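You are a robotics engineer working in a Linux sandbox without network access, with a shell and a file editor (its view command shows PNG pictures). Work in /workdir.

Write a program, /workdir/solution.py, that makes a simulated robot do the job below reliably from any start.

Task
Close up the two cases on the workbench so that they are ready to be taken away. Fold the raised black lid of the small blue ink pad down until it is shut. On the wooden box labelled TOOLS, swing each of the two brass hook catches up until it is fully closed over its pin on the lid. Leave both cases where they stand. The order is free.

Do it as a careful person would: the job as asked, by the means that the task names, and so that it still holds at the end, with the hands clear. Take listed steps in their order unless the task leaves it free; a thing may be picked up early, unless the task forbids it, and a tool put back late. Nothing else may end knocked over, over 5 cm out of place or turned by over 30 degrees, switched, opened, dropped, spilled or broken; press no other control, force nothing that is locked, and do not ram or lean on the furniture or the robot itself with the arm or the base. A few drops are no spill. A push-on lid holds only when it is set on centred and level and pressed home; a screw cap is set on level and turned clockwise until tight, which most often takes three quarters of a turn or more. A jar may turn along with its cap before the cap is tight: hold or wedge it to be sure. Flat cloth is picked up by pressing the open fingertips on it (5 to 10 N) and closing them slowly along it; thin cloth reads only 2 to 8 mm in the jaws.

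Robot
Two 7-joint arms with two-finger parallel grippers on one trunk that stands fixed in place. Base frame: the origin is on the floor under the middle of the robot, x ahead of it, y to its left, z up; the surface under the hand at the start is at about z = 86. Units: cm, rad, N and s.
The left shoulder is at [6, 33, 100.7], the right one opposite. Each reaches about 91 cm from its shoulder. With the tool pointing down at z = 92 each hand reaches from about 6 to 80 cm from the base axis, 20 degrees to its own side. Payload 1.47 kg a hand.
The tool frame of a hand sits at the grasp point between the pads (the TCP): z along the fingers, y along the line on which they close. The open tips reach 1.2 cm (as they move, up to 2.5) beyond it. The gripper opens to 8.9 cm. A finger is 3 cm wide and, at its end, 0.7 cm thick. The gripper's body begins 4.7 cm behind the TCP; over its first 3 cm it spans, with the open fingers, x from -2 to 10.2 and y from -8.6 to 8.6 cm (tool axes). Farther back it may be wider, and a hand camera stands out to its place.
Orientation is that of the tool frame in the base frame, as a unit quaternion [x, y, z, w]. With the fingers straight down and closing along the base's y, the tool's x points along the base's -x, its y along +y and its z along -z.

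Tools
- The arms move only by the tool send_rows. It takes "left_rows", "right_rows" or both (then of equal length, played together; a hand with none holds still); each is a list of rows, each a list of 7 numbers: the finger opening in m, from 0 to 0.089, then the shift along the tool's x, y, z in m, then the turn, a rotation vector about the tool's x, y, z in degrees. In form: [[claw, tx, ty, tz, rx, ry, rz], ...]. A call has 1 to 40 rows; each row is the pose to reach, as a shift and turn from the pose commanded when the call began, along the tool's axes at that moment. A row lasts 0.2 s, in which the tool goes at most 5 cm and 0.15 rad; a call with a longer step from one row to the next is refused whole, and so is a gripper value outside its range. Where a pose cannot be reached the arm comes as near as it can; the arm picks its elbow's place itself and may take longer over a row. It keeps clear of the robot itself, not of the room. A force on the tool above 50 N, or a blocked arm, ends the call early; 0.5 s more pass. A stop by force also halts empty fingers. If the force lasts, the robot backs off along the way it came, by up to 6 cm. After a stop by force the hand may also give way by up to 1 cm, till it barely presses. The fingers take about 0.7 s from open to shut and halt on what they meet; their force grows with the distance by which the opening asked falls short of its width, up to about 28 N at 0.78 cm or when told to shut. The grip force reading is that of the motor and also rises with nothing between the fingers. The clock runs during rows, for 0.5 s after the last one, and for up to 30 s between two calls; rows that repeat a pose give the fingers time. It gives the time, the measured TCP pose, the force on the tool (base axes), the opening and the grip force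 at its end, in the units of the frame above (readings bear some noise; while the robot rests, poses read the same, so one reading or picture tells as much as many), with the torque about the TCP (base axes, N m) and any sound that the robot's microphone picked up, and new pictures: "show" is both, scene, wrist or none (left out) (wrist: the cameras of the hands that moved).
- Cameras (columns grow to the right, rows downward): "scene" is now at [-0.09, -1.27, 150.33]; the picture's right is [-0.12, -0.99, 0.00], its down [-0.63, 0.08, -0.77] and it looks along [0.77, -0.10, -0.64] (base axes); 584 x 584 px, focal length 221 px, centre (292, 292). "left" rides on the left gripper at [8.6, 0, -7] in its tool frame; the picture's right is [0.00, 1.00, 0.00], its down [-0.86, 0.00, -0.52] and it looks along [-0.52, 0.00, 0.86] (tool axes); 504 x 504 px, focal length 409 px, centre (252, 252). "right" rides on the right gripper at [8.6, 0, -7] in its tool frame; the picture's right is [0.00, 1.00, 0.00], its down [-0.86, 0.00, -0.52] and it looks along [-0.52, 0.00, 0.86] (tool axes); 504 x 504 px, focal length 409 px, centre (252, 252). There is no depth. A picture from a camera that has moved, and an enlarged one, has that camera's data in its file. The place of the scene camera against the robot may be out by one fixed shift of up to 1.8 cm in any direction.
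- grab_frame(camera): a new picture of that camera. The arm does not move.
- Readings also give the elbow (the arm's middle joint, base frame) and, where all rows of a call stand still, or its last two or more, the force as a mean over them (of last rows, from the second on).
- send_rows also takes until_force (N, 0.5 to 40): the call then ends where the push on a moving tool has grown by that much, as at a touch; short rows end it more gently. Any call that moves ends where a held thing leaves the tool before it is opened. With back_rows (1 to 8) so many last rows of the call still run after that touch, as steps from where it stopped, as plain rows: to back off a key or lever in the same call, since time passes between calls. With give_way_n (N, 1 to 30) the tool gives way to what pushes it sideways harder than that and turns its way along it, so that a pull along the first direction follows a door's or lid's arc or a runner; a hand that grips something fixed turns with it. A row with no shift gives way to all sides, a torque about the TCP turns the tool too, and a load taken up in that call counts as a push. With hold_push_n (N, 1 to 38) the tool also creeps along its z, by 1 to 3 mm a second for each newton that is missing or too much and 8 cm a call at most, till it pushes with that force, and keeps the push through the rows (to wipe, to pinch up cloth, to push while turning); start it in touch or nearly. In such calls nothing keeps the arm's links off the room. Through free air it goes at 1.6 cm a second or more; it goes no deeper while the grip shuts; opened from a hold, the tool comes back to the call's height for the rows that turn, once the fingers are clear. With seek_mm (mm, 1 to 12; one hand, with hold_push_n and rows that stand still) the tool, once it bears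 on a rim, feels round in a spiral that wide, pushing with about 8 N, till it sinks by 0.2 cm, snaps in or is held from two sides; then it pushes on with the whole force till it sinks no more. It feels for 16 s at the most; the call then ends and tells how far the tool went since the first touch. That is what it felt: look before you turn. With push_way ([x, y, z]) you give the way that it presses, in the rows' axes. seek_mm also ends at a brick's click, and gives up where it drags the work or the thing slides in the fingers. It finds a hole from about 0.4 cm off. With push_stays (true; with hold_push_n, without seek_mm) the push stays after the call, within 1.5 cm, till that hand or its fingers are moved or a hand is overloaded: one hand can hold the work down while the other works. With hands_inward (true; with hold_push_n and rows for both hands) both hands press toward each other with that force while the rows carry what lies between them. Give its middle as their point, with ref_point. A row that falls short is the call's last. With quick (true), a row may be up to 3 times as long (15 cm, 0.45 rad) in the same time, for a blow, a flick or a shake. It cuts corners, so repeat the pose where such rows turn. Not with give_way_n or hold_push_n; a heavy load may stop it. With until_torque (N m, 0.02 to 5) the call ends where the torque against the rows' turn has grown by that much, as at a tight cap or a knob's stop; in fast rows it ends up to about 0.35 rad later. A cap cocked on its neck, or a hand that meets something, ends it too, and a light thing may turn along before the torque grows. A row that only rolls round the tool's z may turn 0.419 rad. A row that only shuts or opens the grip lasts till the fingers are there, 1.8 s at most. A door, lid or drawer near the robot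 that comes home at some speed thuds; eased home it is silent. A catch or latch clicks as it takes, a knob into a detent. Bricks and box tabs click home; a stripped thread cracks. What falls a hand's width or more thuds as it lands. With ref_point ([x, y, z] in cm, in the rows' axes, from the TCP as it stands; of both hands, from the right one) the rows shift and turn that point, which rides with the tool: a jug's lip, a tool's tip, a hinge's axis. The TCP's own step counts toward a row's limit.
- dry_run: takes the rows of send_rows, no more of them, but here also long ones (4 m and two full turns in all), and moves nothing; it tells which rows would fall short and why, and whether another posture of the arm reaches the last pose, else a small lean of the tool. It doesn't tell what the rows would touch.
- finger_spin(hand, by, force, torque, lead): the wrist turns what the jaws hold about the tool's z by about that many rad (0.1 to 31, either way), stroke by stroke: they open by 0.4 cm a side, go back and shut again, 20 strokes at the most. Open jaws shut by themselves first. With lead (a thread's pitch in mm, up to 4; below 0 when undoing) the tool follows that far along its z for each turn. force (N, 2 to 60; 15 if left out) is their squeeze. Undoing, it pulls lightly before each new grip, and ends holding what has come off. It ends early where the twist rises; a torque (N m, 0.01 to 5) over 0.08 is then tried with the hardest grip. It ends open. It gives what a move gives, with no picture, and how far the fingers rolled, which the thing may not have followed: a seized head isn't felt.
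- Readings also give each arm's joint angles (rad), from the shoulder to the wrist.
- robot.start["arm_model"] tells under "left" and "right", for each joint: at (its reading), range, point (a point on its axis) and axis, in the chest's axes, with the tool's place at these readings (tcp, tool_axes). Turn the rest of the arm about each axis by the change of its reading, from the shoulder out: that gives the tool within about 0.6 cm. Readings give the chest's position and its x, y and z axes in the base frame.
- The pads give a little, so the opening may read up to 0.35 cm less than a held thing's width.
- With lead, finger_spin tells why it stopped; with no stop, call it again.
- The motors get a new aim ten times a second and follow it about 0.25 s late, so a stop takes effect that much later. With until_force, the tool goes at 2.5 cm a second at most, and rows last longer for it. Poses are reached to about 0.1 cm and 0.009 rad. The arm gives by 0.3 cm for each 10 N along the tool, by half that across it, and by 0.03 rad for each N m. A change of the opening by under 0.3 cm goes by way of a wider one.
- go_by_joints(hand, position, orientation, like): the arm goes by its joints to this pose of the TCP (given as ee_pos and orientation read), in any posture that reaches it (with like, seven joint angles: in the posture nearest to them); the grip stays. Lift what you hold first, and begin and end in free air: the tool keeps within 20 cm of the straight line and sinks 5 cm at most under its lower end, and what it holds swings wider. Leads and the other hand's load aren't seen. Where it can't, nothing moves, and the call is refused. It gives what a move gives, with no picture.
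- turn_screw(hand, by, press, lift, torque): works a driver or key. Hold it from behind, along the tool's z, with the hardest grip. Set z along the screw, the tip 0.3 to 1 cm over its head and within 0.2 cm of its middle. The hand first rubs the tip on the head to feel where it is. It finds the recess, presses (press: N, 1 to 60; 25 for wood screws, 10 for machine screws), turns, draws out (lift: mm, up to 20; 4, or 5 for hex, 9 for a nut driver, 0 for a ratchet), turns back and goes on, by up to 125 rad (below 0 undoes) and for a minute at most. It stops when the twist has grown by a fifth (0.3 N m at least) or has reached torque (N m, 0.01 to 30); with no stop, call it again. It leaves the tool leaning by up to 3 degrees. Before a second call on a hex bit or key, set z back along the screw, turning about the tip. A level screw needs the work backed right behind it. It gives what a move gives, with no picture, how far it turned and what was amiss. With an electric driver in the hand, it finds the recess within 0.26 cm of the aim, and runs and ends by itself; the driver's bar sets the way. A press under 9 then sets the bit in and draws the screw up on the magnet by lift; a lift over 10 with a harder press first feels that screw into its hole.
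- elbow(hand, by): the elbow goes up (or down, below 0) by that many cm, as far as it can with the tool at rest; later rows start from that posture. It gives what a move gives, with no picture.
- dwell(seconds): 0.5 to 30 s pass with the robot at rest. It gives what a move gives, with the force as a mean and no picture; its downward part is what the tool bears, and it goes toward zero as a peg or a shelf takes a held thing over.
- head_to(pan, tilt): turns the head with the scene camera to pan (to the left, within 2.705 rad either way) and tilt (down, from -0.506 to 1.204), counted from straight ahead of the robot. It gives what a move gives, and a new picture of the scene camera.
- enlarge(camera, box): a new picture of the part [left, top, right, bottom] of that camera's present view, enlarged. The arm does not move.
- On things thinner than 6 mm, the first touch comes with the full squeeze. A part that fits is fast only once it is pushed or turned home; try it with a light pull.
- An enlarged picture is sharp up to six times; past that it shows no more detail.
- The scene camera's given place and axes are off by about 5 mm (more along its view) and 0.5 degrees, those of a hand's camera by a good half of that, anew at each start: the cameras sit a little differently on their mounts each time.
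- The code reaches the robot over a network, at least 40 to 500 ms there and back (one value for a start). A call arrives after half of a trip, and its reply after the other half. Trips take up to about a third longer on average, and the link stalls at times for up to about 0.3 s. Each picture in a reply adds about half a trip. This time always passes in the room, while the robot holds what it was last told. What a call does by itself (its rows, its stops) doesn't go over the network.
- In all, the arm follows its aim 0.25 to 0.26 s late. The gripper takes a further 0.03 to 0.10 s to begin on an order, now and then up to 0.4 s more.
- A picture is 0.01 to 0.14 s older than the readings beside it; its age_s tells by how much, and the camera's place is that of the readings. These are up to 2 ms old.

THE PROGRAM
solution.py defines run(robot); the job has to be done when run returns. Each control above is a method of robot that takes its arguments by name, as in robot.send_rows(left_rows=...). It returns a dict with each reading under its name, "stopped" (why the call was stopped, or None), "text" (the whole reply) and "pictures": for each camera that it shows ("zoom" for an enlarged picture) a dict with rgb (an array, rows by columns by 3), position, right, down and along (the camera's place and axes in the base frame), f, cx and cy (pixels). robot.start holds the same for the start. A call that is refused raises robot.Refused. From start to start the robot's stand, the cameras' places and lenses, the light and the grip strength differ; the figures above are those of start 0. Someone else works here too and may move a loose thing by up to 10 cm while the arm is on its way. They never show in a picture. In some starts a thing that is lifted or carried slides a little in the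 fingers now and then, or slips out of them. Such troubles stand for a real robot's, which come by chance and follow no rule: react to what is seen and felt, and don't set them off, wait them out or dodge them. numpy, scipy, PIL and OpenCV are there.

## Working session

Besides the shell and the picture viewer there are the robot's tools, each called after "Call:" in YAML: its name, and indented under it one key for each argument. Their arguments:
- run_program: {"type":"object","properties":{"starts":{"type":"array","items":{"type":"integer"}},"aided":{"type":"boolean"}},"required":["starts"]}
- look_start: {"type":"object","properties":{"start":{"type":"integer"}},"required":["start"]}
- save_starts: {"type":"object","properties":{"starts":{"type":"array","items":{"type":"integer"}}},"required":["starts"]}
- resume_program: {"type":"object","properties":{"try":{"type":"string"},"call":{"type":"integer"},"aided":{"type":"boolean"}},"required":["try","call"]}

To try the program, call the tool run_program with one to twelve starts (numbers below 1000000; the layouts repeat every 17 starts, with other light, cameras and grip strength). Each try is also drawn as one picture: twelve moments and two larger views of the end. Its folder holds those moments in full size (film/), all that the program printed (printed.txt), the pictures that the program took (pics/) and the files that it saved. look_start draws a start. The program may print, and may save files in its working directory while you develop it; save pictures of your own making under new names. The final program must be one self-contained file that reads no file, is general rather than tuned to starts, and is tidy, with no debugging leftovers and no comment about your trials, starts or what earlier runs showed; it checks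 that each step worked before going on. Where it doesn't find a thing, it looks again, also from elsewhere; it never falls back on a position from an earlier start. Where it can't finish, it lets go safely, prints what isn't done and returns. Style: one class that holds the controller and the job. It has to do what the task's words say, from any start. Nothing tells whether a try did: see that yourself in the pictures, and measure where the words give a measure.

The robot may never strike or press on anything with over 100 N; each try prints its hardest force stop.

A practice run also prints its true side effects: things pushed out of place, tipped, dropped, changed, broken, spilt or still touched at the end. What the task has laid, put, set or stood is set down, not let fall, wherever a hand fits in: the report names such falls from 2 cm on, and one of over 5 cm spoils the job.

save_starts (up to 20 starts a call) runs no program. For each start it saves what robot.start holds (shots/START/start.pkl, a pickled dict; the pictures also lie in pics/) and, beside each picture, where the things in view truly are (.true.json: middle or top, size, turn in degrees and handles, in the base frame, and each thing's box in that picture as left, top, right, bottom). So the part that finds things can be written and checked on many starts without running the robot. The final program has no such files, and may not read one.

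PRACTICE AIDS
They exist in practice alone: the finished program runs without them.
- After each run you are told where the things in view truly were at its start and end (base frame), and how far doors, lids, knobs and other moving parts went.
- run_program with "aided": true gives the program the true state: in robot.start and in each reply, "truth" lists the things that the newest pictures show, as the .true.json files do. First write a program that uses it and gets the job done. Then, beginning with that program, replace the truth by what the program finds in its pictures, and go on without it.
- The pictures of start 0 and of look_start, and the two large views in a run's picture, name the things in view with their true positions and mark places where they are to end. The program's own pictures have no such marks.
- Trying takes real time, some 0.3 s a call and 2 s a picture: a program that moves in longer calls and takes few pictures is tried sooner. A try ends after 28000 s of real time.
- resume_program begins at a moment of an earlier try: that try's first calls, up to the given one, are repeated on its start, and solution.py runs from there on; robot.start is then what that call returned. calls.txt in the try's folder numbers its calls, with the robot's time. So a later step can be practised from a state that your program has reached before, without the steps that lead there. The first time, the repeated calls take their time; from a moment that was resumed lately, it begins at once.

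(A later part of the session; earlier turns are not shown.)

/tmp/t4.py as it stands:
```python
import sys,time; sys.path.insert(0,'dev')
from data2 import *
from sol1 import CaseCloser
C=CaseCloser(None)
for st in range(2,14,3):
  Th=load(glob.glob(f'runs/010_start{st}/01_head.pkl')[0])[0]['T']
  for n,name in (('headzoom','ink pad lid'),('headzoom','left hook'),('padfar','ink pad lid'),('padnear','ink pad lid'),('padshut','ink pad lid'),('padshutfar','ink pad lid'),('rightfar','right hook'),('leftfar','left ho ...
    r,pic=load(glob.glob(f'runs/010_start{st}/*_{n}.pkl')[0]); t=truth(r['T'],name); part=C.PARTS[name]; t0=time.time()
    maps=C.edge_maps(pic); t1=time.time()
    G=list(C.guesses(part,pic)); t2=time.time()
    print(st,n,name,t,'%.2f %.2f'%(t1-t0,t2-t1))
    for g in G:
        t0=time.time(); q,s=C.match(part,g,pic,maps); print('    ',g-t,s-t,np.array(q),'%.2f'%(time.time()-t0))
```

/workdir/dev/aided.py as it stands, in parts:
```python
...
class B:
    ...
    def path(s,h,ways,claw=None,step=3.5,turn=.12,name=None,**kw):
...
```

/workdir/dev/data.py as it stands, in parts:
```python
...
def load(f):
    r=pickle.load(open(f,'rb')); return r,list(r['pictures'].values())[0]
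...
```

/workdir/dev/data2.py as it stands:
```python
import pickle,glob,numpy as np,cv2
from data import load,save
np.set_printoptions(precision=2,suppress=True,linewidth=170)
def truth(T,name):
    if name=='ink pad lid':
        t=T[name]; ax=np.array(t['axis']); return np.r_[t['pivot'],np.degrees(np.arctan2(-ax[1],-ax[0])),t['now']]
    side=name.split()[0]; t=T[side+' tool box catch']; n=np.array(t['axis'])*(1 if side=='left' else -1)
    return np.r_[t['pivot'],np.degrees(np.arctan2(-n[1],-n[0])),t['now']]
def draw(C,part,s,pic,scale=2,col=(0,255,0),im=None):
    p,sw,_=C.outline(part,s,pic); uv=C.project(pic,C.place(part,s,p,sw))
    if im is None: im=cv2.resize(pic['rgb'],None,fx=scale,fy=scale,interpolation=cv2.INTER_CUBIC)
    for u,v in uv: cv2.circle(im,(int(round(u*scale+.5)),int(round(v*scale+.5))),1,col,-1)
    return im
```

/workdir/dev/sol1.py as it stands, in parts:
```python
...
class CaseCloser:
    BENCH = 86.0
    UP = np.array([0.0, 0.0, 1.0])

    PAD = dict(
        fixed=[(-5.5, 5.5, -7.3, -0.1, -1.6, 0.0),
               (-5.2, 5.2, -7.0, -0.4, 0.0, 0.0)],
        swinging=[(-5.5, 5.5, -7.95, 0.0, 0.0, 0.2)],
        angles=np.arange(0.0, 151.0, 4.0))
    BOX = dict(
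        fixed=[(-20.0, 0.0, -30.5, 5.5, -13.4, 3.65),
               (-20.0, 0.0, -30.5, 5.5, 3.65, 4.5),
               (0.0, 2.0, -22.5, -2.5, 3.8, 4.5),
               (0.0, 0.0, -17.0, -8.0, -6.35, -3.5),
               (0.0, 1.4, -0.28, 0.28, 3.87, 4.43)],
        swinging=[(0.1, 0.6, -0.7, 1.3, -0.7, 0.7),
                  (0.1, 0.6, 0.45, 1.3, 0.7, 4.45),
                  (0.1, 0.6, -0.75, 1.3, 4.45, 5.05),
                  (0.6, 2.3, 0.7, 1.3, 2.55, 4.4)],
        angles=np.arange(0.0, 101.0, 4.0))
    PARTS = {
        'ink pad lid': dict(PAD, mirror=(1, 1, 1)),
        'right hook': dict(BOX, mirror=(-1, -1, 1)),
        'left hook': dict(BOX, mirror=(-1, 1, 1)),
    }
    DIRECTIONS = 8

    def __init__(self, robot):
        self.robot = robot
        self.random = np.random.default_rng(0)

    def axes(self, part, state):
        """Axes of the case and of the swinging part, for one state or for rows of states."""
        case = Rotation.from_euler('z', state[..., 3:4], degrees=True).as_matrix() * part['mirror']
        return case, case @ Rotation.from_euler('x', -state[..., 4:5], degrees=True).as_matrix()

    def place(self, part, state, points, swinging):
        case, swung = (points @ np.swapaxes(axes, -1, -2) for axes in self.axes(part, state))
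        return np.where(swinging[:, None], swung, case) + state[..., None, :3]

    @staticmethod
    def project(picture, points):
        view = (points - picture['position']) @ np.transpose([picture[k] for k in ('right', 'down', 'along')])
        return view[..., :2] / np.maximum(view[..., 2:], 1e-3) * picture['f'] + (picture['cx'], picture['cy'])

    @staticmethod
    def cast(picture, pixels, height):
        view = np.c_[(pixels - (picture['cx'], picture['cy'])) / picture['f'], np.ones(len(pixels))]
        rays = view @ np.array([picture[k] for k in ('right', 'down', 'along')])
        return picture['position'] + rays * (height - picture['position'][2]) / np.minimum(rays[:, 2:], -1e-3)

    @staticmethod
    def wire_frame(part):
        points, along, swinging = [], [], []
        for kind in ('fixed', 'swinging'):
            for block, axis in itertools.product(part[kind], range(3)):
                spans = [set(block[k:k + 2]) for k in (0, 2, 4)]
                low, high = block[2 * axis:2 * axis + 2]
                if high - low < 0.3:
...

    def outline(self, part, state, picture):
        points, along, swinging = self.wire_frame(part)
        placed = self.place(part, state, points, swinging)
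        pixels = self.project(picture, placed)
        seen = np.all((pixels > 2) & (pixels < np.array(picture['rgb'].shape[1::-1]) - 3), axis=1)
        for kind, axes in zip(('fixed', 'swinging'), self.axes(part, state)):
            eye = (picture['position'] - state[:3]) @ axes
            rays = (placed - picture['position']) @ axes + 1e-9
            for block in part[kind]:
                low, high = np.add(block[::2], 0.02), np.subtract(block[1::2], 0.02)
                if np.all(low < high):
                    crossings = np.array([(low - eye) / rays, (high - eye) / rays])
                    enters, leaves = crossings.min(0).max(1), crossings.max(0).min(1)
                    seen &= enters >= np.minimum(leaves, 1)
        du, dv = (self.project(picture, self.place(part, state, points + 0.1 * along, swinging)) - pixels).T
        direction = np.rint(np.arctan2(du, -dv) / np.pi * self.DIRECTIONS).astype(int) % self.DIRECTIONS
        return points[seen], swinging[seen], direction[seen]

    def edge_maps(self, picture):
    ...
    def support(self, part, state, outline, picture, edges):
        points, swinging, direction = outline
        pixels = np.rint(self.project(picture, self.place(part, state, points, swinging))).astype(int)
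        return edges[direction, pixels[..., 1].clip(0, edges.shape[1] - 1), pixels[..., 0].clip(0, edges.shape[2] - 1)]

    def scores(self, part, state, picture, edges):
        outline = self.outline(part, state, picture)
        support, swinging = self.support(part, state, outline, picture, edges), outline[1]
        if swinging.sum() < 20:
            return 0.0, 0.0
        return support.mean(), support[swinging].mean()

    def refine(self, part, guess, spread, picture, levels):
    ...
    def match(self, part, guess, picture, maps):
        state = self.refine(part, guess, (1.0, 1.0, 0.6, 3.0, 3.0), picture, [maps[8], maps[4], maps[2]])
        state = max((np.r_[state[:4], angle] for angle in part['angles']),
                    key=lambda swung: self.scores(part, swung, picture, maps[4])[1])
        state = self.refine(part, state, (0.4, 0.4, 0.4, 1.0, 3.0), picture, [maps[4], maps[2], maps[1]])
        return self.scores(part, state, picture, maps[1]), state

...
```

```bash
cd /workdir && python3 - <<'EOF'
s=open('dev/sol1.py').read()
s=s.replace("Rotation.from_euler('z', state[..., 3:4], degrees=True)","Rotation.from_rotvec(state[..., 3:4] * (0, 0, 1), degrees=True)")
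s=s.replace("Rotation.from_euler('x', -state[..., 4:5], degrees=True)","Rotation.from_rotvec(state[..., 4:5] * (-1, 0, 0), degrees=True)")
open('dev/sol1.py','w').write(s)
EOF
python3 /tmp/t4.py
```

```text
2 headzoom ink pad lid [ 42.    3.7  87.6  -0.  100.2] 0.49 0.05
     [  1.52  -7.13   0.   179.92  -0.2 ] [   1.65   -7.22   -0.25  179.23 -103.45] [0.61 0.49] 0.59
     [ 1.53  0.27  0.   -0.08 -0.2 ] [   1.83    0.24   -0.4     0.02 -101.04] [0.7 0.7] 0.70
     [  45.35   30.63    0.      1.13 -100.2 ] [ 46.68  32.14   0.86   5.17 -96.97] [0.32 0.33] 0.56
     [  45.49   23.24    0.   -178.87 -100.2 ] [  47.21   24.24    1.16 -178.29   13.81] [0.34 0.45] 0.73
2 headzoom left hook [58.4 14.5 99.4 -0.  70. ] 0.43 0.03
     [ 2.27  0.45  0.   -0.08  0.  ] [0.99 0.35 1.05 0.06 0.54] [0.49 0.36] 0.82
     [-40.63  -2.8    0.    -0.08   0.  ] [-41.02  -0.77   0.3    0.24   2.19] [0.14 0.18] 0.94
     [-38.32  -2.82   0.     1.07   0.  ] [-33.84  -3.23  -0.01  -0.7  -70.4 ] [0.18 0.14] 0.90
     [-32.39 -14.5    0.    89.92   0.  ] [-29.82  -9.6   -0.36  89.23 -39.07] [0.2  0.12] 1.23
2 padfar ink pad lid [ 42.    3.7  87.6  -0.  100.2] 0.26 0.03
     [-0.09 -0.19  0.    0.12 -0.2 ] [   0.2    -0.19   -1.01   -0.22 -103.42] [0.69 0.69] 0.53
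     [  -0.07   -7.59    0.   -179.88   -0.2 ] [   0.13   -7.55   -0.97 -180.82 -103.63] [0.64 0.59] 0.52
2 padnear ink pad lid [ 42.    3.7  87.6  -0.  100.2] 0.21 0.03
     [ -0.24  -7.35   0.   179.9   -0.2 ] [  0.23  -7.93  -2.06 180.09 -91.67] [0.65 0.67] 0.61
     [-0.22  0.05  0.   -0.1  -0.2 ] [   0.1    -0.1    -0.73   -0.02 -110.02] [0.73 0.67] 0.73
2 padshut ink pad lid [41.8  4.2 87.6 -0.  -0. ] 0.30 0.04
     [ -0.41  -7.52   0.   179.88 100.  ] [ -0.31  -7.66  -0.37 180.34  22.28] [0.44 0.47] 0.71
     [ -0.39  -0.12   0.    -0.12 100.  ] [-0.09  0.05 -0.63  0.39 -1.58] [0.51 0.63] 0.52
     [-0.24 -0.18  0.    0.22  0.  ] [-0.07  0.05 -0.73  0.06 -0.64] [0.65 0.63] 0.49
     [  -0.21   -7.58    0.   -179.78    0.  ] [  -0.09   -7.76   -0.52 -179.98   -1.95] [0.51 0.68] 0.49
2 padshutfar ink pad lid [41.8  4.2 87.6 -0.  -0. ] 0.31 0.04
     [ -0.32  -0.24   0.     0.37 100.  ] [-0.25 -0.34  0.66  0.47 -5.24] [0.53 0.66] 0.53
     [  -0.27   -7.64    0.   -179.63  100.  ] [  -0.23   -7.77   -0.18 -179.81   24.54] [0.63 0.62] 0.65
     [-15.33   8.32   0.    90.21 100.  ] [-18.18   7.14   0.1   90.17  13.82] [0.5 0.6] 0.44
     [ -7.93   8.35   0.   -89.79 100.  ] [-10.89   7.46  -0.69 -89.81  96.69] [0.43 0.68] 0.40
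     [ -0.11  -7.74   0.   179.99   0.  ] [ -0.15  -7.99  -0.69 180.32  -0.02] [0.74 0.74] 0.33
     [-0.11 -0.34  0.   -0.01  0.  ] [-0.19 -0.07 -0.73  0.31  0.77] [0.71 0.69] 0.40
2 rightfar right hook [ 58.4 -10.5  99.4   0.   70. ] 0.23 0.02
     [-0.38  0.01  0.   -0.61  0.  ] [ 0.33 -0.1  -0.49  0.01  0.7 ] [0.53 0.51] 0.69
     [15.78 -4.55  0.   -0.8   0.  ] [14.41 -5.42 -0.59 -3.21 24.  ] [0.21 0.21] 0.76
2 leftfar left hook [58.4 14.5 99.4 -0.  70. ] 0.20 0.02
     [ 0.7  -0.53  0.    0.34  0.  ] [ 0.14 -0.08  0.28  0.52  0.58] [0.48 0.48] 0.75
5 headzoom ink pad lid [ 42.    3.7  87.6  -0.  100.2] 0.29 0.03
     [ 0.76 -0.03  0.    0.08 -0.2 ] [   0.77    0.03    0.17    0.12 -103.08] [0.67 0.68] 0.69
     [   0.77   -7.43    0.   -179.92   -0.2 ] [   1.1    -7.44   -0.46 -180.38 -104.12] [0.6  0.46] 0.72
     [  44.77   30.63    0.      2.39 -100.2 ] [ 46.58  32.27   0.72   4.85 -96.84] [0.32 0.34] 0.60
     [  45.08   23.24    0.   -177.61 -100.2 ] [  47.     24.49    1.08 -177.28   14.16] [0.33 0.42] 0.63
5 headzoom left hook [58.4 14.5 99.4 -0.  70. ] 0.37 0.03
     [ -7.93 -15.06   0.   -89.92   0.  ] [ -7.07 -15.21   0.23 -80.07  19.99] [0.15 0.18] 0.97
     [1.7  0.2  0.   0.08 0.  ] [-0.23  0.16  1.68  0.18 -1.98] [0.49 0.37] 1.12
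5 padfar ink pad lid [ 42.    3.7  87.6  -0.  100.2] 0.21 0.03
     [ -0.34  -7.31   0.   179.95  -0.2 ] [  -0.23   -7.27   -0.62  180.12 -101.64] [0.67 0.62] 0.66
     [-0.33  0.09  0.   -0.05 -0.2 ] [  -0.25    0.15   -0.52    0.1  -106.62] [0.75 0.75] 0.66
5 padnear ink pad lid [ 42.    3.7  87.6  -0.  100.2] 0.28 0.03
     [ -0.39  -7.28   0.   179.86  -0.2 ] [ -0.1   -7.7   -1.53 180.79 -90.82] [0.65 0.67] 0.59
     [-0.37  0.12  0.   -0.14 -0.2 ] [-0.27  0.11 -0.18  0.2   0.21] [0.74 0.69] 0.70
5 padshut ink pad lid [41.8  4.1 87.6 -0.  -0. ] 0.32 0.04
     [ -0.3    0.04   0.     0.35 100.  ] [-0.27  0.19  0.09  0.49 -4.09] [0.53 0.69] 0.79
     [  -0.26   -7.36    0.   -179.65  100.  ] [  -0.19   -7.68   -0.45 -178.83   11.32] [0.55 0.57] 0.56
     [-0.19 -0.05  0.    0.09  0.  ] [-0.23  0.21 -0.19  0.29 -0.93] [0.72 0.68] 0.51
     [  -0.18   -7.45    0.   -179.91    0.  ] [  -0.17   -7.73   -0.33 -179.57    1.15] [0.68 0.69] 0.62
5 padshutfar ink pad lid [41.8  4.1 87.6 -0.  -0. ] 0.31 0.04
     [ -0.34   0.05   0.     0.28 100.  ] [-0.36  0.    0.96  0.28 -3.58] [0.53 0.69] 0.78
     [  -0.3    -7.35    0.   -179.72  100.  ] [  -0.35   -7.52    0.22 -179.74   24.39] [0.66 0.66] 0.75
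     [-0.17 -0.06  0.    0.24  0.  ] [-0.35  0.22 -0.03  0.33  2.05] [0.69 0.67] 0.64
     [  -0.14   -7.46    0.   -179.76    0.  ] [  -0.31   -7.68    0.25 -179.73   -1.19] [0.71 0.7 ] 0.61
5 rightfar right hook [ 58.4 -10.5  99.4   0.   70. ] 0.39 0.03
     [-0.42  0.31  0.    0.85  0.  ] [-0.24  0.15 -0.25  0.39 -1.07] [0.53 0.52] 1.05
5 leftfar left hook [58.4 14.5 99.4 -0.  70. ] 0.25 0.03
     [-0.34  0.02  0.   -0.23  0.  ] [ 0.36  0.09 -0.6  -0.26 -1.05] [0.52 0.54] 1.06
     [-5.01 11.38  0.   -1.47  0.  ] [ -5.64  11.35   0.99  -0.23 -70.46] [0. 0.] 0.91
8 headzoom ink pad lid [ 42.    3.7  87.6  -0.  100.2] 0.32 0.03
     [ 1.34  0.97  0.    0.16 -0.2 ] [   1.27    1.02    0.08    0.6  -101.51] [0.69 0.68] 0.49
     [   1.36   -6.43    0.   -179.84   -0.2 ] [   1.47   -6.44   -0.2  -179.72 -102.01] [0.67 0.64] 0.71
     [  45.88   32.27    0.      1.74 -100.2 ] [ 47.35  33.76   0.81   5.16 -97.24] [0.33 0.34] 0.50
     [  46.1    24.87    0.   -178.26 -100.2 ] [  48.05   26.01    0.96 -177.72   14.97] [0.36 0.52] 0.53
8 headzoom left hook [58.4 14.5 99.4 -0.  70. ] 0.28 0.03
     [-40.58  19.43   0.    -0.05   0.  ] [-39.27  20.54  -0.63  -2.82 -70.53] [0. 0.] 0.51
     [-40.55   8.44   0.    -0.05   0.  ] [-40.73   5.81  -0.19   0.81  18.48] [0.14 0.09] 0.71
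     [1.77 1.32 0.   1.84 0.  ] [ 0.32  1.23  1.53  0.53 -2.28] [0.5  0.39] 0.77
     [42.88 48.96  0.   -0.05  0.  ] [ 43.2   47.35   0.04  -2.06 -69.76] [0. 0.] 0.52
     [-32.47 -13.79   0.    89.95   0.  ] [-30.13  -9.12   0.06  89.81 -37.6 ] [0.2  0.09] 0.91
     [ 32.18  14.38   0.   -88.38   0.  ] [ 31.84  13.24   0.02 -78.68 -70.34] [0.18 0.  ] 0.88
8 padfar ink pad lid [ 42.    3.7  87.6  -0.  100.2] 0.28 0.04
     [-0.03  0.06  0.    0.54 -0.2 ] [   0.1     0.05   -0.31    0.07 -105.65] [0.75 0.74] 0.73
     [   0.04   -7.34    0.   -179.46   -0.2 ] [   0.12   -7.45   -0.73 -180.35 -105.88] [0.66 0.63] 0.73
8 padnear ink pad lid [ 42.    3.7  87.6  -0.  100.2] 0.20 0.02
     [ -0.04  -7.55   0.   179.55  -0.2 ] [  0.25  -7.93  -1.44 180.28 -91.45] [0.7  0.72] 0.42
     [ 0.02 -0.15  0.   -0.45 -0.2 ] [ 0.1  -0.1   0.01  0.03 -0.04] [0.73 0.65] 0.54
8 padshut ink pad lid [42.   3.8 87.6 -0.  -0. ] 0.27 0.04
     [ -0.01  -0.18   0.     0.31 100.  ] [-0.03 -0.01  0.15  0.25 -2.56] [0.54 0.68] 0.71
     [   0.03   -7.58    0.   -179.69  100.  ] [   0.05   -7.93   -0.35 -179.23    9.48] [0.61 0.61] 0.68
     [ 0.06 -0.27  0.    0.22  0.  ] [ 0.01  0.01 -0.06  0.24 -0.46] [0.73 0.69] 0.57
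     [   0.09   -7.67    0.   -179.78    0.  ] [   0.04   -7.93   -0.13 -179.8     0.54] [0.69 0.69] 0.58
8 padshutfar ink pad lid [42.   3.8 87.6 -0.  -0. ] 0.29 0.04
     [ -0.03  -7.56   0.   179.85 100.  ] [ -0.08  -7.79   0.71 179.71  -5.67] [0.52 0.72] 0.62
     [ -0.01  -0.16   0.    -0.15 100.  ] [-0.09 -0.13  0.71  0.3  -1.89] [0.55 0.71] 0.51
     [-15.41   8.98   0.    89.89 100.  ] [-16.63   5.11  -0.45  89.73  16.91] [0.38 0.47] 0.34
     [ -8.01   8.96   0.   -90.11 100.  ] [ -9.22   6.86  -0.26 -90.21  93.76] [0.34 0.53] 0.43
     [ 0.07 -0.27  0.    0.1   0.  ] [-0.04  0.03  0.05  0.04  1.05] [0.7 0.7] 0.38
     [   0.08   -7.67    0.   -179.9     0.  ] [  -0.01   -7.92    0.02 -179.89    0.79] [0.73 0.76] 0.36
8 rightfar right hook [ 58.4 -10.5  99.4   0.   70. ] 0.22 0.03
     [0.04 0.17 0.   0.32 0.  ] [-0.03 -0.12  0.02  0.38  0.51] [0.54 0.52] 0.96
     [17.51 13.36  0.    0.39  0.  ] [16.57 14.24  0.17  7.47 27.39] [0.14 0.15] 0.96
8 leftfar left hook [58.4 14.5 99.4 -0.  70. ] 0.20 0.02
     [ 0.34 -0.61  0.    1.31  0.  ] [-0.02 -0.21  0.46  0.05  0.45] [0.47 0.44] 0.66
11 headzoom ink pad lid [ 42.    8.7  87.6  -0.  100.2] 0.28 0.03
     [-0.35  0.72  0.    0.14 -0.2 ] [  -0.35    0.8     0.09    0.5  -103.08] [0.68 0.59] 0.48
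     [  -0.33   -6.68    0.   -179.86   -0.2 ] [   0.26   -6.56   -0.8  -179.9  -103.7 ] [0.69 0.61] 0.65
     [  15.48  -47.51    0.     90.14 -100.2 ] [ 16.97 -47.16   0.83  92.43  33.27] [0.5  0.84] 0.56
     [  22.88  -47.49    0.    -89.86 -100.2 ] [  25.11  -46.84    1.04  -87.35 -104.1 ] [0.38 0.58] 0.41
11 headzoom left hook [58.4 19.5 99.4 -0.  70. ] 0.25 0.02
     [-0.14  1.03  0.    0.14  0.  ] [-0.35  0.96  0.13  0.62  0.08] [0.53 0.38] 0.62
     [-34.05 -14.6    0.    89.71   0.  ] [-34.39 -12.58  -0.49  91.48   9.3 ] [0.17 0.29] 0.61
11 padfar ink pad lid [ 42.    8.7  87.6  -0.  100.2] 0.18 0.02
     [ -0.23  -7.31   0.   179.98  -0.2 ] [  -0.14   -7.27   -0.65  179.81 -105.24] [0.64 0.62] 0.39
     [-0.22  0.09  0.   -0.02 -0.2 ] [  -0.16    0.15   -0.23   -0.1  -105.88] [0.72 0.75] 0.40
11 padnear ink pad lid [ 42.    8.7  87.6  -0.  100.2] 0.17 0.02
     [ -0.34  -7.29   0.   179.97  -0.2 ] [ -0.13  -7.73  -1.51 180.04 -91.57] [0.65 0.68] 0.38
     [-0.34  0.11  0.   -0.03 -0.2 ] [-0.25  0.08 -0.16 -0.19 -0.05] [0.73 0.67] 0.51
11 padshut ink pad lid [42.   8.9 87.6 -0.  -0. ] 0.19 0.02
     [ -0.4   -0.08   0.     0.06 100.  ] [-0.34  0.05  0.08  0.21 -3.51] [0.52 0.68] 0.42
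     [  -0.39   -7.48    0.   -179.94  100.  ] [  -0.29   -7.85   -0.46 -179.64    9.84] [0.57 0.57] 0.39
     [  0.39  -7.6    0.   179.91   0.  ] [ -0.33  -7.75  -0.06 180.03   0.26] [0.68 0.69] 0.32
     [ 0.4  -0.2   0.   -0.09  0.  ] [-0.31  0.1  -0.15 -0.07 -0.99] [0.68 0.65] 0.33
11 padshutfar ink pad lid [42.   8.9 87.6 -0.  -0. ] 0.19 0.02
     [ -0.3   -0.02   0.     0.42 100.  ] [-0.31 -0.03 -0.16 -0.19 21.68] [0.67 0.68] 0.40
     [  -0.25   -7.42    0.   -179.58  100.  ] [  -0.32   -7.69    0.47 -180.15   -5.18] [0.52 0.74] 0.47
     [ -0.16  -7.55   0.   179.72   0.  ] [ -0.3   -7.77   0.07 179.87  -2.16] [0.55 0.73] 0.55
     [-0.13 -0.16  0.   -0.28  0.  ] [-0.3   0.14  0.13 -0.01 -0.93] [0.72 0.73] 0.55
11 rightfar right hook [58.4 -5.5 99.4  0.  70. ] 0.31 0.02
     [-0.36  0.38  0.   -0.27  0.  ] [-0.27  0.09 -0.07  0.09  0.1 ] [0.54 0.51] 1.01
11 leftfar left hook [58.4 19.5 99.4 -0.  70. ] 0.28 0.02
     [-0.14 -0.23  0.   -0.19  0.  ] [-0.18  0.11  0.02 -0.86 -0.56] [0.47 0.45] 1.04
     [60.69 19.49  0.   -6.1   0.  ] [ 61.39  21.78   0.48  -1.54 -69.28] [0.23 0.18] 0.74
     [48.49 19.58  0.   -0.52  0.  ] [ 49.88  18.53   1.76  -0.67 -70.35] [0.22 0.19] 0.70
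     [46.57  5.8   0.   -0.51  0.  ] [ 47.3    5.88   1.96  -0.58 -69.76] [0.21 0.11] 0.72
     [38.33  2.27  0.   -0.45  0.  ] [ 38.82   2.15   2.93  -5.43 -69.45] [0.19 0.08] 0.67
     [ 29.17 -38.89   0.    61.71   0.  ] [ 30.39 -36.51  -0.39  66.41  -3.86] [0.07 0.15] 0.64
```

```bash
cd /workdir && python3 - <<'EOF'
s=open('dev/sol1.py').read()
a=s.index("    @staticmethod\n    def wire_frame"); b=s.index("    def outline")
s=s[:a]+'''    @staticmethod
    def wire_frame(part):
        edges = []
        for kind in ('swinging', 'fixed'):
            for block, axis in itertools.product(part[kind], range(3)):
                spans = [set(block[k:k + 2]) for k in (0, 2, 4)]
                spans[axis] = np.arange(block[2 * axis] + 0.1, block[2 * axis + 1] - 0.1, 0.2)
                edges += [(point, np.eye(3)[axis], kind == 'swinging') for point in itertools.product(*spans)]
        return [np.array(column) for column in zip(*edges)]

'''+s[b:]
s=s.replace("points, along, swinging = self.wire_frame(part)","points, along, swinging = part['wires']")
s=s.replace("        self.random = np.random.default_rng(0)\n","        self.random = np.random.default_rng(0)\n        for part in self.PARTS.values(): part['wires'] = self.wire_frame(part)\n")
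s=s.replace("        return points[seen], swinging[seen], direction[seen]","""        seen = np.flatnonzero(seen)
        seen = seen[np.unique((pixels[seen] // 5) @ (1e4, 10) + direction[seen], return_index=True)[1]]
        return points[seen], swinging[seen], direction[seen]""")
s=s.replace("""            return 0.0, 0.0
        return support.mean(), support[swinging].mean()""","""            return -np.inf, 0.0, 0.0
        return (support - 0.3).sum(), support.mean(), support[swinging].mean()""")
s=s.replace("picture, maps[4])[1])","picture, maps[2])[0])")
s=s.replace("np.arange(0.0, 151.0, 4.0)","np.arange(0.0, 151.0, 3.0)").replace("np.arange(0.0, 101.0, 4.0)","np.arange(0.0, 101.0, 3.0)")
open('dev/sol1.py','w').write(s)
EOF
sed -i 's/range(2,14,3)/range(2,14,6)/' /tmp/t4.py; python3 /tmp/t4.py
```

```text
2 headzoom ink pad lid [ 42.    3.7  87.6  -0.  100.2] 0.38 0.05
     [  1.52  -7.13   0.   179.92  -0.2 ] [  1.72  -7.1   -0.37 179.45  -9.97] [32.23  0.57  0.3 ] 0.25
     [ 1.53  0.27  0.   -0.08 -0.2 ] [ 1.7   0.3  -0.26 -0.1   1.75] [60.43  0.72  0.72] 0.24
     [  45.35   30.63    0.      1.13 -100.2 ] [ 47.53  32.3    0.31   3.47 -94.49] [-0.08  0.3   0.37] 0.15
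     [  45.49   23.24    0.   -178.87 -100.2 ] [  47.13   24.31    1.31 -177.16   14.79] [0.77 0.31 0.5 ] 0.16
2 headzoom left hook [58.4 14.5 99.4 -0.  70. ] 0.33 0.03
     [ 2.27  0.45  0.   -0.08  0.  ] [0.96 0.35 1.07 0.05 2.6 ] [100.36   0.52   0.36] 0.72
     [-40.63  -2.8    0.    -0.08   0.  ] [-36.35  -1.95   1.03   0.86 -71.13] [-66.19   0.2    0.1 ] 0.92
     [-38.32  -2.82   0.     1.07   0.  ] [-33.7   -3.51  -0.68  -0.2  -71.28] [-53.38   0.21   0.08] 0.91
     [-32.39 -14.5    0.    89.92   0.  ] [-30.2  -16.27  -0.53  83.72 -45.41] [-53.39   0.18   0.19] 0.70
2 padfar ink pad lid [ 42.    3.7  87.6  -0.  100.2] 0.24 0.02
     [-0.09 -0.19  0.    0.12 -0.2 ] [ 0.11 -0.16 -0.66 -0.05  0.84] [92.32  0.68  0.63] 0.31
     [  -0.07   -7.59    0.   -179.88   -0.2 ] [   0.13   -7.57   -0.8  -180.43  -17.51] [56.1   0.58  0.35] 0.29
2 padnear ink pad lid [ 42.    3.7  87.6  -0.  100.2] 0.18 0.02
     [ -0.24  -7.35   0.   179.9   -0.2 ] [  0.11  -7.53  -0.86 179.92  42.55] [120.2    0.66   0.34] 0.43
     [-0.22  0.05  0.   -0.1  -0.2 ] [ 0.09 -0.12 -0.74 -0.06  0.44] [187.54   0.72   0.68] 0.49
2 padshut ink pad lid [41.8  4.2 87.6 -0.  -0. ] 0.18 0.02
     [ -0.41  -7.52   0.   179.88 100.  ] [ -0.16  -7.54  -0.05 180.    26.25] [31.42  0.46  0.43] 0.41
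     [ -0.39  -0.12   0.    -0.12 100.  ] [-0.48  0.01  2.48  0.22 81.59] [9.4  0.32 0.23] 0.50
     [-0.24 -0.18  0.    0.22  0.  ] [-0.07  0.13 -0.68  0.33 -0.98] [66.51  0.68  0.68] 0.24
     [  -0.21   -7.58    0.   -179.78    0.  ] [  -0.06   -7.81   -0.76 -179.98    0.56] [62.1   0.65  0.66] 0.26
2 padshutfar ink pad lid [41.8  4.2 87.6 -0.  -0. ] 0.19 0.02
     [ -0.32  -0.24   0.     0.37 100.  ] [-0.52 -0.42  1.29  0.2  83.55] [9.07 0.34 0.53] 0.29
     [  -0.27   -7.64    0.   -179.63  100.  ] [  -0.26   -7.69    1.   -179.94   83.75] [8.96 0.34 0.42] 0.30
     [-15.33   8.32   0.    90.21 100.  ] [-17.97   7.04   0.1   90.27  17.53] [7.97 0.39 0.61] 0.19
     [ -7.93   8.35   0.   -89.79 100.  ] [-10.56   7.14   0.05 -89.75 104.72] [0.25 0.3  0.43] 0.24
     [ -0.11  -7.74   0.   179.99   0.  ] [ -0.15  -7.96  -0.64 180.24  -0.44] [39.04  0.7   0.71] 0.19
     [-0.11 -0.34  0.   -0.01  0.  ] [-0.19 -0.05 -0.7   0.34 -0.01] [39.06  0.7   0.7 ] 0.19
2 rightfar right hook [ 58.4 -10.5  99.4   0.   70. ] 0.20 0.02
     [-0.38  0.01  0.   -0.61  0.  ] [ 0.31 -0.1  -0.51 -0.21  0.13] [151.34   0.56   0.56] 0.97
     [15.78 -4.55  0.   -0.8   0.  ] [15.24 -5.69 -0.88 -1.52 25.99] [-45.09   0.21   0.19] 0.82
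2 leftfar left hook [58.4 14.5 99.4 -0.  70. ] 0.20 0.01
     [ 0.7  -0.53  0.    0.34  0.  ] [ 0.24 -0.04  0.19  0.65  0.07] [131.58   0.52   0.54] 0.80
8 headzoom ink pad lid [ 42.    3.7  87.6  -0.  100.2] 0.26 0.03
     [ 1.34  0.97  0.    0.16 -0.2 ] [1.2  1.03 0.26 0.29 2.18] [64.64  0.77  0.73] 0.21
     [   1.36   -6.43    0.   -179.84   -0.2 ] [   1.69   -6.27   -0.34 -180.07  -11.14] [39.69  0.7   0.52] 0.21
     [  45.88   32.27    0.      1.74 -100.2 ] [ 47.3   33.62   0.95   3.76 -95.44] [1.37 0.32 0.32] 0.19
     [  46.1    24.87    0.   -178.26 -100.2 ] [  47.63   25.83    1.25 -177.34   14.9 ] [2.36 0.33 0.51] 0.20
8 headzoom left hook [58.4 14.5 99.4 -0.  70. ] 0.25 0.02
     [-40.58  19.43   0.    -0.05   0.  ] [-37.15  21.22   1.95   0.45 -69.77] [-inf   0.   0.] 0.63
     [-40.55   8.44   0.    -0.05   0.  ] [-42.86   7.32  -0.15   0.88 -70.57] [5.9  0.32 0.06] 0.57
     [1.77 1.32 0.   1.84 0.  ] [0.37 1.23 1.5  0.57 0.39] [95.88  0.52  0.46] 0.73
     [42.88 48.96  0.   -0.05  0.  ] [ 43.18  47.18  -0.25  -0.07 -69.87] [-inf   0.   0.] 0.66
     [-32.47 -13.79   0.    89.95   0.  ] [-30.83 -16.22   1.06  90.71 -39.05] [-27.04   0.23   0.18] 0.87
     [ 32.18  14.38   0.   -88.38   0.  ] [ 31.99  13.91  -0.68 -77.71 -69.95] [-21.96   0.22   0.  ] 0.71
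8 padfar ink pad lid [ 42.    3.7  87.6  -0.  100.2] 0.18 0.02
     [-0.03  0.06  0.    0.54 -0.2 ] [ 0.04  0.04 -0.06  0.21  0.22] [103.74   0.72   0.67] 0.31
     [   0.04   -7.34    0.   -179.46   -0.2 ] [   0.07   -7.27   -0.27 -179.98  -16.81] [71.3   0.65  0.47] 0.28
8 padnear ink pad lid [ 42.    3.7  87.6  -0.  100.2] 0.18 0.02
     [ -0.04  -7.55   0.   179.55  -0.2 ] [  0.14  -7.52  -0.15 180.19  48.96] [137.12   0.69   0.37] 0.40
     [ 0.02 -0.15  0.   -0.45 -0.2 ] [ 0.1  -0.12 -0.02  0.04  0.03] [181.64   0.72   0.71] 0.48
8 padshut ink pad lid [42.   3.8 87.6 -0.  -0. ] 0.19 0.03
     [ -0.01  -0.18   0.     0.31 100.  ] [-0.3  -0.17  0.33 -0.03 40.89] [26.19  0.4   0.42] 0.46
     [   0.03   -7.58    0.   -179.69  100.  ] [  -0.22   -7.71    0.22 -179.54   19.53] [43.31  0.5   0.56] 0.62
     [ 0.06 -0.27  0.    0.22  0.  ] [ 0.05  0.02 -0.09  0.21 -0.58] [76.42  0.73  0.7 ] 0.41
     [   0.09   -7.67    0.   -179.78    0.  ] [   0.08   -7.92   -0.18 -179.74    0.8 ] [69.79  0.69  0.68] 0.28
8 padshutfar ink pad lid [42.   3.8 87.6 -0.  -0. ] 0.24 0.03
     [ -0.03  -7.56   0.   179.85 100.  ] [ -0.45  -7.57   1.97 179.91  83.64] [28.42  0.42  0.47] 0.41
     [ -0.01  -0.16   0.    -0.15 100.  ] [-0.12 -0.33  1.46 -0.03 84.15] [14.63  0.37  0.55] 0.45
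     [-15.41   8.98   0.    89.89 100.  ] [-16.31   7.08   0.11  89.86  40.58] [9.85 0.36 0.64] 0.34
     [ -8.01   8.96   0.   -90.11 100.  ] [-11.02   8.09  -0.72 -90.07 106.66] [3.76 0.32 0.53] 0.38
     [ 0.07 -0.27  0.    0.1   0.  ] [-0.02  0.03  0.11  0.03 -0.37] [42.53  0.72  0.73] 0.27
     [   0.08   -7.67    0.   -179.9     0.  ] [  -0.02   -7.91    0.05 -179.89    0.82] [43.3   0.73  0.74] 0.21
8 rightfar right hook [ 58.4 -10.5  99.4   0.   70. ] 0.26 0.02
     [0.04 0.17 0.   0.32 0.  ] [-0.04 -0.14  0.02  0.35  0.11] [165.13   0.58   0.58] 1.11
     [17.51 13.36  0.    0.39  0.  ] [17.34 13.74 -1.61  1.19 19.97] [-33.64   0.21   0.27] 0.84
8 leftfar left hook [58.4 14.5 99.4 -0.  70. ] 0.20 0.02
     [ 0.34 -0.61  0.    1.31  0.  ] [ 0.02 -0.2   0.38  0.27 -0.95] [116.14   0.5    0.47] 0.84
```

```bash
cd /workdir && cat > /tmp/cal2.py <<'EOF'
import sys,time; sys.path.insert(0,'dev')
from data2 import *
from sol1 import CaseCloser
C=CaseCloser(None)
D=dict(ix=5.2,iy0=7.0,iy1=.4,lx=5.5,ll=7.95,l0=0.,lz0=0.,lz1=.2,top=0.,bot=1.6)
def mk():
    d=type('d',(),D)
    p=dict(fixed=[(-5.5,5.5,-7.3,-.1,-d.bot,d.top),(-d.ix,d.ix,-d.iy0,-d.iy1,d.top,d.top)],swinging=[(-d.lx,d.lx,-d.ll,-d.l0,d.lz0,d.lz1)],mirror=(1,1,1))
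    p['wires']=C.wire_frame(p); return p
items=[]
for st in range(2,14):
   for n in ('padfar','padnear','padin','padshut','padshutfar'):
    r,pic=load(glob.glob(f'runs/010_start{st}/*_{n}.pkl')[0]); t=truth(r['T'],'ink pad lid')
    m=C.edge_maps(pic); s=C.refine(mk(),t,(.5,.5,.5,.5,.1),pic,[m[8],m[4],m[2],m[1]])
    items.append([pic,{k:m[k].astype(np.float16) for k in (1,2)},s,t,n])
def total():
    p=mk(); return np.mean([C.scores(p,s,pic,m[1].astype(np.float32))[0] for pic,m,s,t,n in items])
for it in range(3):
    for key in D:
        v0=D[key]; c=v0+np.arange(-3,4)*.05; sc=[]
        for v in c: D[key]=v; sc.append(total())
        D[key]=round(float(c[np.argmax(sc)]),2)
    for i in items: i[2]=C.refine(mk(),i[2],(.15,.15,.2,.2,.01),i[0],[i[1][2].astype(np.float32),i[1][1].astype(np.float32)])
    print(total(),D,flush=True)
    for n in sorted({i[4] for i in items}): print(n,np.mean([i[2]-i[3] for i in items if i[4]==n],0))
EOF
time python3 /tmp/cal2.py
```

```text
127.02316 {'ix': 5.2, 'iy0': 6.95, 'iy1': 0.4, 'lx': 5.5, 'll': 7.95, 'l0': 0.15, 'lz0': 0.0, 'lz1': 0.2, 'top': 0.05, 'bot': 1.6}
padfar [-0.09  0.04 -0.22  0.09  0.03]
padin [-0.07 -0.02 -0.28 -0.04  0.02]
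padnear [-0.07 -0.01 -0.31 -0.    0.  ]
padshut [-0.08  0.13 -0.27  0.05 -0.01]
padshutfar [-0.16  0.14 -0.13  0.08 -0.02]
129.6005 {'ix': 5.2, 'iy0': 6.95, 'iy1': 0.4, 'lx': 5.5, 'll': 7.95, 'l0': 0.2, 'lz0': 0.0, 'lz1': 0.2, 'top': 0.05, 'bot': 1.5}
padfar [-0.1   0.04 -0.21  0.1   0.03]
padin [-0.07 -0.02 -0.28 -0.03  0.02]
padnear [-0.07 -0.01 -0.31 -0.    0.  ]
padshut [-0.1   0.16 -0.22  0.08 -0.01]
padshutfar [-0.17  0.15 -0.12  0.09 -0.02]
129.97415 {'ix': 5.2, 'iy0': 6.95, 'iy1': 0.4, 'lx': 5.5, 'll': 7.95, 'l0': 0.2, 'lz0': 0.0, 'lz1': 0.2, 'top': 0.05, 'bot': 1.5}
padfar [-0.09  0.04 -0.2   0.1   0.03]
padin [-0.07 -0.02 -0.28 -0.04  0.02]
padnear [-0.07 -0.01 -0.31 -0.    0.  ]
padshut [-0.11  0.16 -0.22  0.1  -0.01]
padshutfar [-0.17  0.15 -0.12  0.09 -0.02]
real	2m49.301s
user	2m48.404s
sys	0m1.188s
```

```bash
cd /workdir && sed -i 's/swinging=\[(-5.5, 5.5, -7.95, 0.0, 0.0, 0.2)\]/swinging=[(-5.5, 5.5, -7.85, -0.15, 0.0, 0.2)]/' dev/sol1.py && cat > /tmp/t5.py <<'EOF'
import sys,time,os; os.environ['OMP_NUM_THREADS']='1'; os.environ['OPENBLAS_NUM_THREADS']='1'; sys.path.insert(0,'dev')
from data2 import *
from sol1 import CaseCloser
cv2.setNumThreads(1)
C=CaseCloser(None); R=np.random.default_rng(int(sys.argv[1])); out=[]
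for st in range(2+int(sys.argv[1]),14,2):
  for n,name in (('padnear','ink pad lid'),('padshut','ink pad lid'),('rightnear','right hook'),('leftnear','left hook'),('rightshut','right hook'),('leftshut','left hook'),('leftfar','left hook')):
    r,pic=load(glob.glob(f'runs/010_start{st}/*_{n}.pkl')[0]); t=truth(r['T'],name); part=C.PARTS[name]
    maps=C.edge_maps(pic)
    for d in (0.3,.6,1,1.5,2,3,5,8):
        a=R.uniform(0,6.28); g=t+[d*np.cos(a),d*np.sin(a),R.normal()*.2,R.normal()*d,0]
        q,s=C.match(part,g,pic,maps); out.append((st,n,d,*(s-t),*q))
pickle.dump(out,open(f'/tmp/neg{sys.argv[1]}.pkl','wb'))
EOF
(python3 /tmp/t5.py 0 & python3 /tmp/t5.py 1; wait); cat > /tmp/t6.py <<'EOF'
import pickle,numpy as np
np.set_printoptions(precision=2,suppress=True,linewidth=170)
o=pickle.load(open('/tmp/neg0.pkl','rb'))+pickle.load(open('/tmp/neg1.pkl','rb'))
for n in sorted({x[1] for x in o}):
    A=np.array([(x[0],*x[2:]) for x in o if x[1]==n]); good=(np.abs(A[:,2:5]).max(1)<.95)&(np.abs(A[:,6])<4)
    print(n,'good share by d',[round(good[A[:,1]==d].mean(),2) for d in np.unique(A[:,1])])
    print('   good min',A[good,8:].min(0),'5%',np.percentile(A[good,8:],5,axis=0),'max|err|',np.abs(A[good,2:7]).max(0))
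    B=A[~good]; B=B[np.argsort(-B[:,8]-B[:,9])][:5]; print(B)
EOF
python3 /tmp/t6.py
```

```text
leftfar good share by d [np.float64(1.0), np.float64(1.0), np.float64(1.0), np.float64(1.0), np.float64(1.0), np.float64(1.0), np.float64(0.75), np.float64(0.08)]
   good min [0.49 0.46] 5% [0.5  0.48] max|err| [0.42 0.58 0.64 0.77 2.5 ]
[[  7.     5.     1.53  -0.09  -0.2    0.23   3.33 120.55   0.51   0.48]
 [  8.     5.    -0.46  -0.26   0.49   1.61  -5.17  80.4    0.43   0.42]
 [  9.     5.     2.94   0.78  -1.7   -2.27  -1.7   34.74   0.36   0.42]
 [  9.     8.    -2.01  -1.11   0.75   0.15  -5.77  14.81   0.33   0.35]
 [ 10.     8.    -1.08  -1.07  -0.03   6.15 -14.1    5.64   0.31   0.25]]
leftnear good share by d [np.float64(1.0), np.float64(1.0), np.float64(1.0), np.float64(1.0), np.float64(1.0), np.float64(1.0), np.float64(0.83), np.float64(0.25)]
   good min [0.52 0.51] 5% [0.58 0.58] max|err| [0.91 0.52 0.56 6.19 2.06]
[[  4.     8.    -1.26  -0.14  -0.12  -9.34  -4.45  82.79   0.49   0.37]
 [  2.     8.     3.83   0.63  -0.21  12.04   1.62  50.35   0.39   0.28]
 [  3.     8.     2.15   6.53  -0.07 -15.82  23.19  50.22   0.39   0.22]
 [ 11.     5.     0.04   1.51  -0.2   -2.13   1.31  46.24   0.4    0.16]
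 [  9.     5.     1.09   1.83  -0.24  -3.31   9.44  59.25   0.42   0.14]]
leftshut good share by d [np.float64(1.0), np.float64(1.0), np.float64(1.0), np.float64(1.0), np.float64(1.0), np.float64(1.0), np.float64(0.67), np.float64(0.08)]
   good min [0.56 0.45] 5% [0.57 0.5 ] max|err| [0.66 0.58 0.5  7.48 1.27]
[[ 3.    8.    0.64  5.19 -0.02 -3.61 91.62 58.07  0.41  0.28]
 [ 4.    8.    4.3   6.84 -0.51 -1.35 92.07 32.31  0.35  0.33]
 [ 2.    8.    4.08  6.96 -0.26  0.01 94.44 35.85  0.35  0.29]
 [10.    8.    3.81  6.25  0.11 -0.05 96.88 23.53  0.34  0.27]
 [12.    8.    3.86  0.72 -0.62 -0.23 -1.12 30.18  0.36  0.23]]
padnear good share by d [np.float64(1.0), np.float64(1.0), np.float64(1.0), np.float64(1.0), np.float64(1.0), np.float64(1.0), np.float64(0.83), np.float64(0.0)]
   good min [0.69 0.66] 5% [0.69 0.67] max|err| [0.34 0.31 0.74 0.51 0.6 ]
[[   4.      8.     -3.86   -0.11   -0.46    0.16   -7.31   28.43    0.39    0.5 ]
 [   6.      8.     -0.15    7.07   -0.22    0.27  -53.97   15.67    0.34    0.33]
 [  11.      8.      9.87    0.92   -0.27    8.72 -100.96   -0.54    0.3     0.38]
 [   3.      8.      0.25    7.05    0.2    -0.38  -55.27   11.92    0.33    0.34]
 [   8.      8.      0.61    6.82    0.38    0.04  -54.29   10.19    0.33    0.32]]
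padshut good share by d [np.float64(1.0), np.float64(1.0), np.float64(1.0), np.float64(1.0), np.float64(1.0), np.float64(1.0), np.float64(0.67), np.float64(0.0)]
   good min [0.7 0.7] 5% [0.71 0.7 ] max|err| [0.46 0.29 0.64 0.46 1.28]
[[  6.     8.    -3.64   0.14  -0.33   0.27  31.41  11.76   0.39   0.39]
 [  4.     8.    -2.98  -0.14   0.85   0.11  40.55   3.14   0.32   0.32]
 [  3.     8.    -2.38   0.15  -0.09  -0.07  -1.71 -29.72   0.2    0.32]
 [  8.     8.     1.01   7.75   0.47  -0.28   3.86 -19.55   0.21   0.28]
 [ 11.     8.    -0.53   7.82  -0.24   0.03   4.3  -19.05   0.2    0.26]]
rightnear good share by d [np.float64(1.0), np.float64(1.0), np.float64(1.0), np.float64(1.0), np.float64(1.0), np.float64(1.0), np.float64(1.0), np.float64(0.25)]
   good min [0.53 0.41] 5% [0.59 0.59] max|err| [0.94 0.38 0.45 8.39 2.04]
[[  8.     8.    -1.97   0.4    0.05  -4.66  -6.15  71.01   0.46   0.3 ]
 [  5.     8.     5.56  -1.21  -0.61   3.46   7.02  73.49   0.44   0.24]
 [ 12.     8.    -1.37  -0.17  -0.11  -8.47   4.46  54.18   0.41   0.19]
 [ 11.     8.     6.95  -1.26  -0.68 -11.01   4.72   7.92   0.32   0.25]
 [  6.     8.    -1.64  -4.14  -0.25   7.2   12.96  18.95   0.33   0.18]]
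rightshut good share by d [np.float64(1.0), np.float64(1.0), np.float64(1.0), np.float64(1.0), np.float64(1.0), np.float64(1.0), np.float64(0.33), np.float64(0.0)]
   good min [0.62 0.57] 5% [0.62 0.58] max|err| [0.51 0.27 0.44 0.76 0.72]
[[  7.     8.    -1.5    0.2   -0.18   2.17   2.88 128.13   0.6    0.4 ]
 [ 12.     8.    -2.33  -0.45  -0.03  -6.23  -1.41  52.63   0.41   0.38]
 [ 10.     5.     5.27  -1.2   -0.46  -6.98  -0.45  54.13   0.41   0.35]
 [ 11.     5.     4.8   -0.85  -0.42  -6.45  -0.16  55.63   0.41   0.35]
 [ 12.     5.     4.    -0.75  -0.33 -11.95   6.06  42.19   0.38   0.28]]
```

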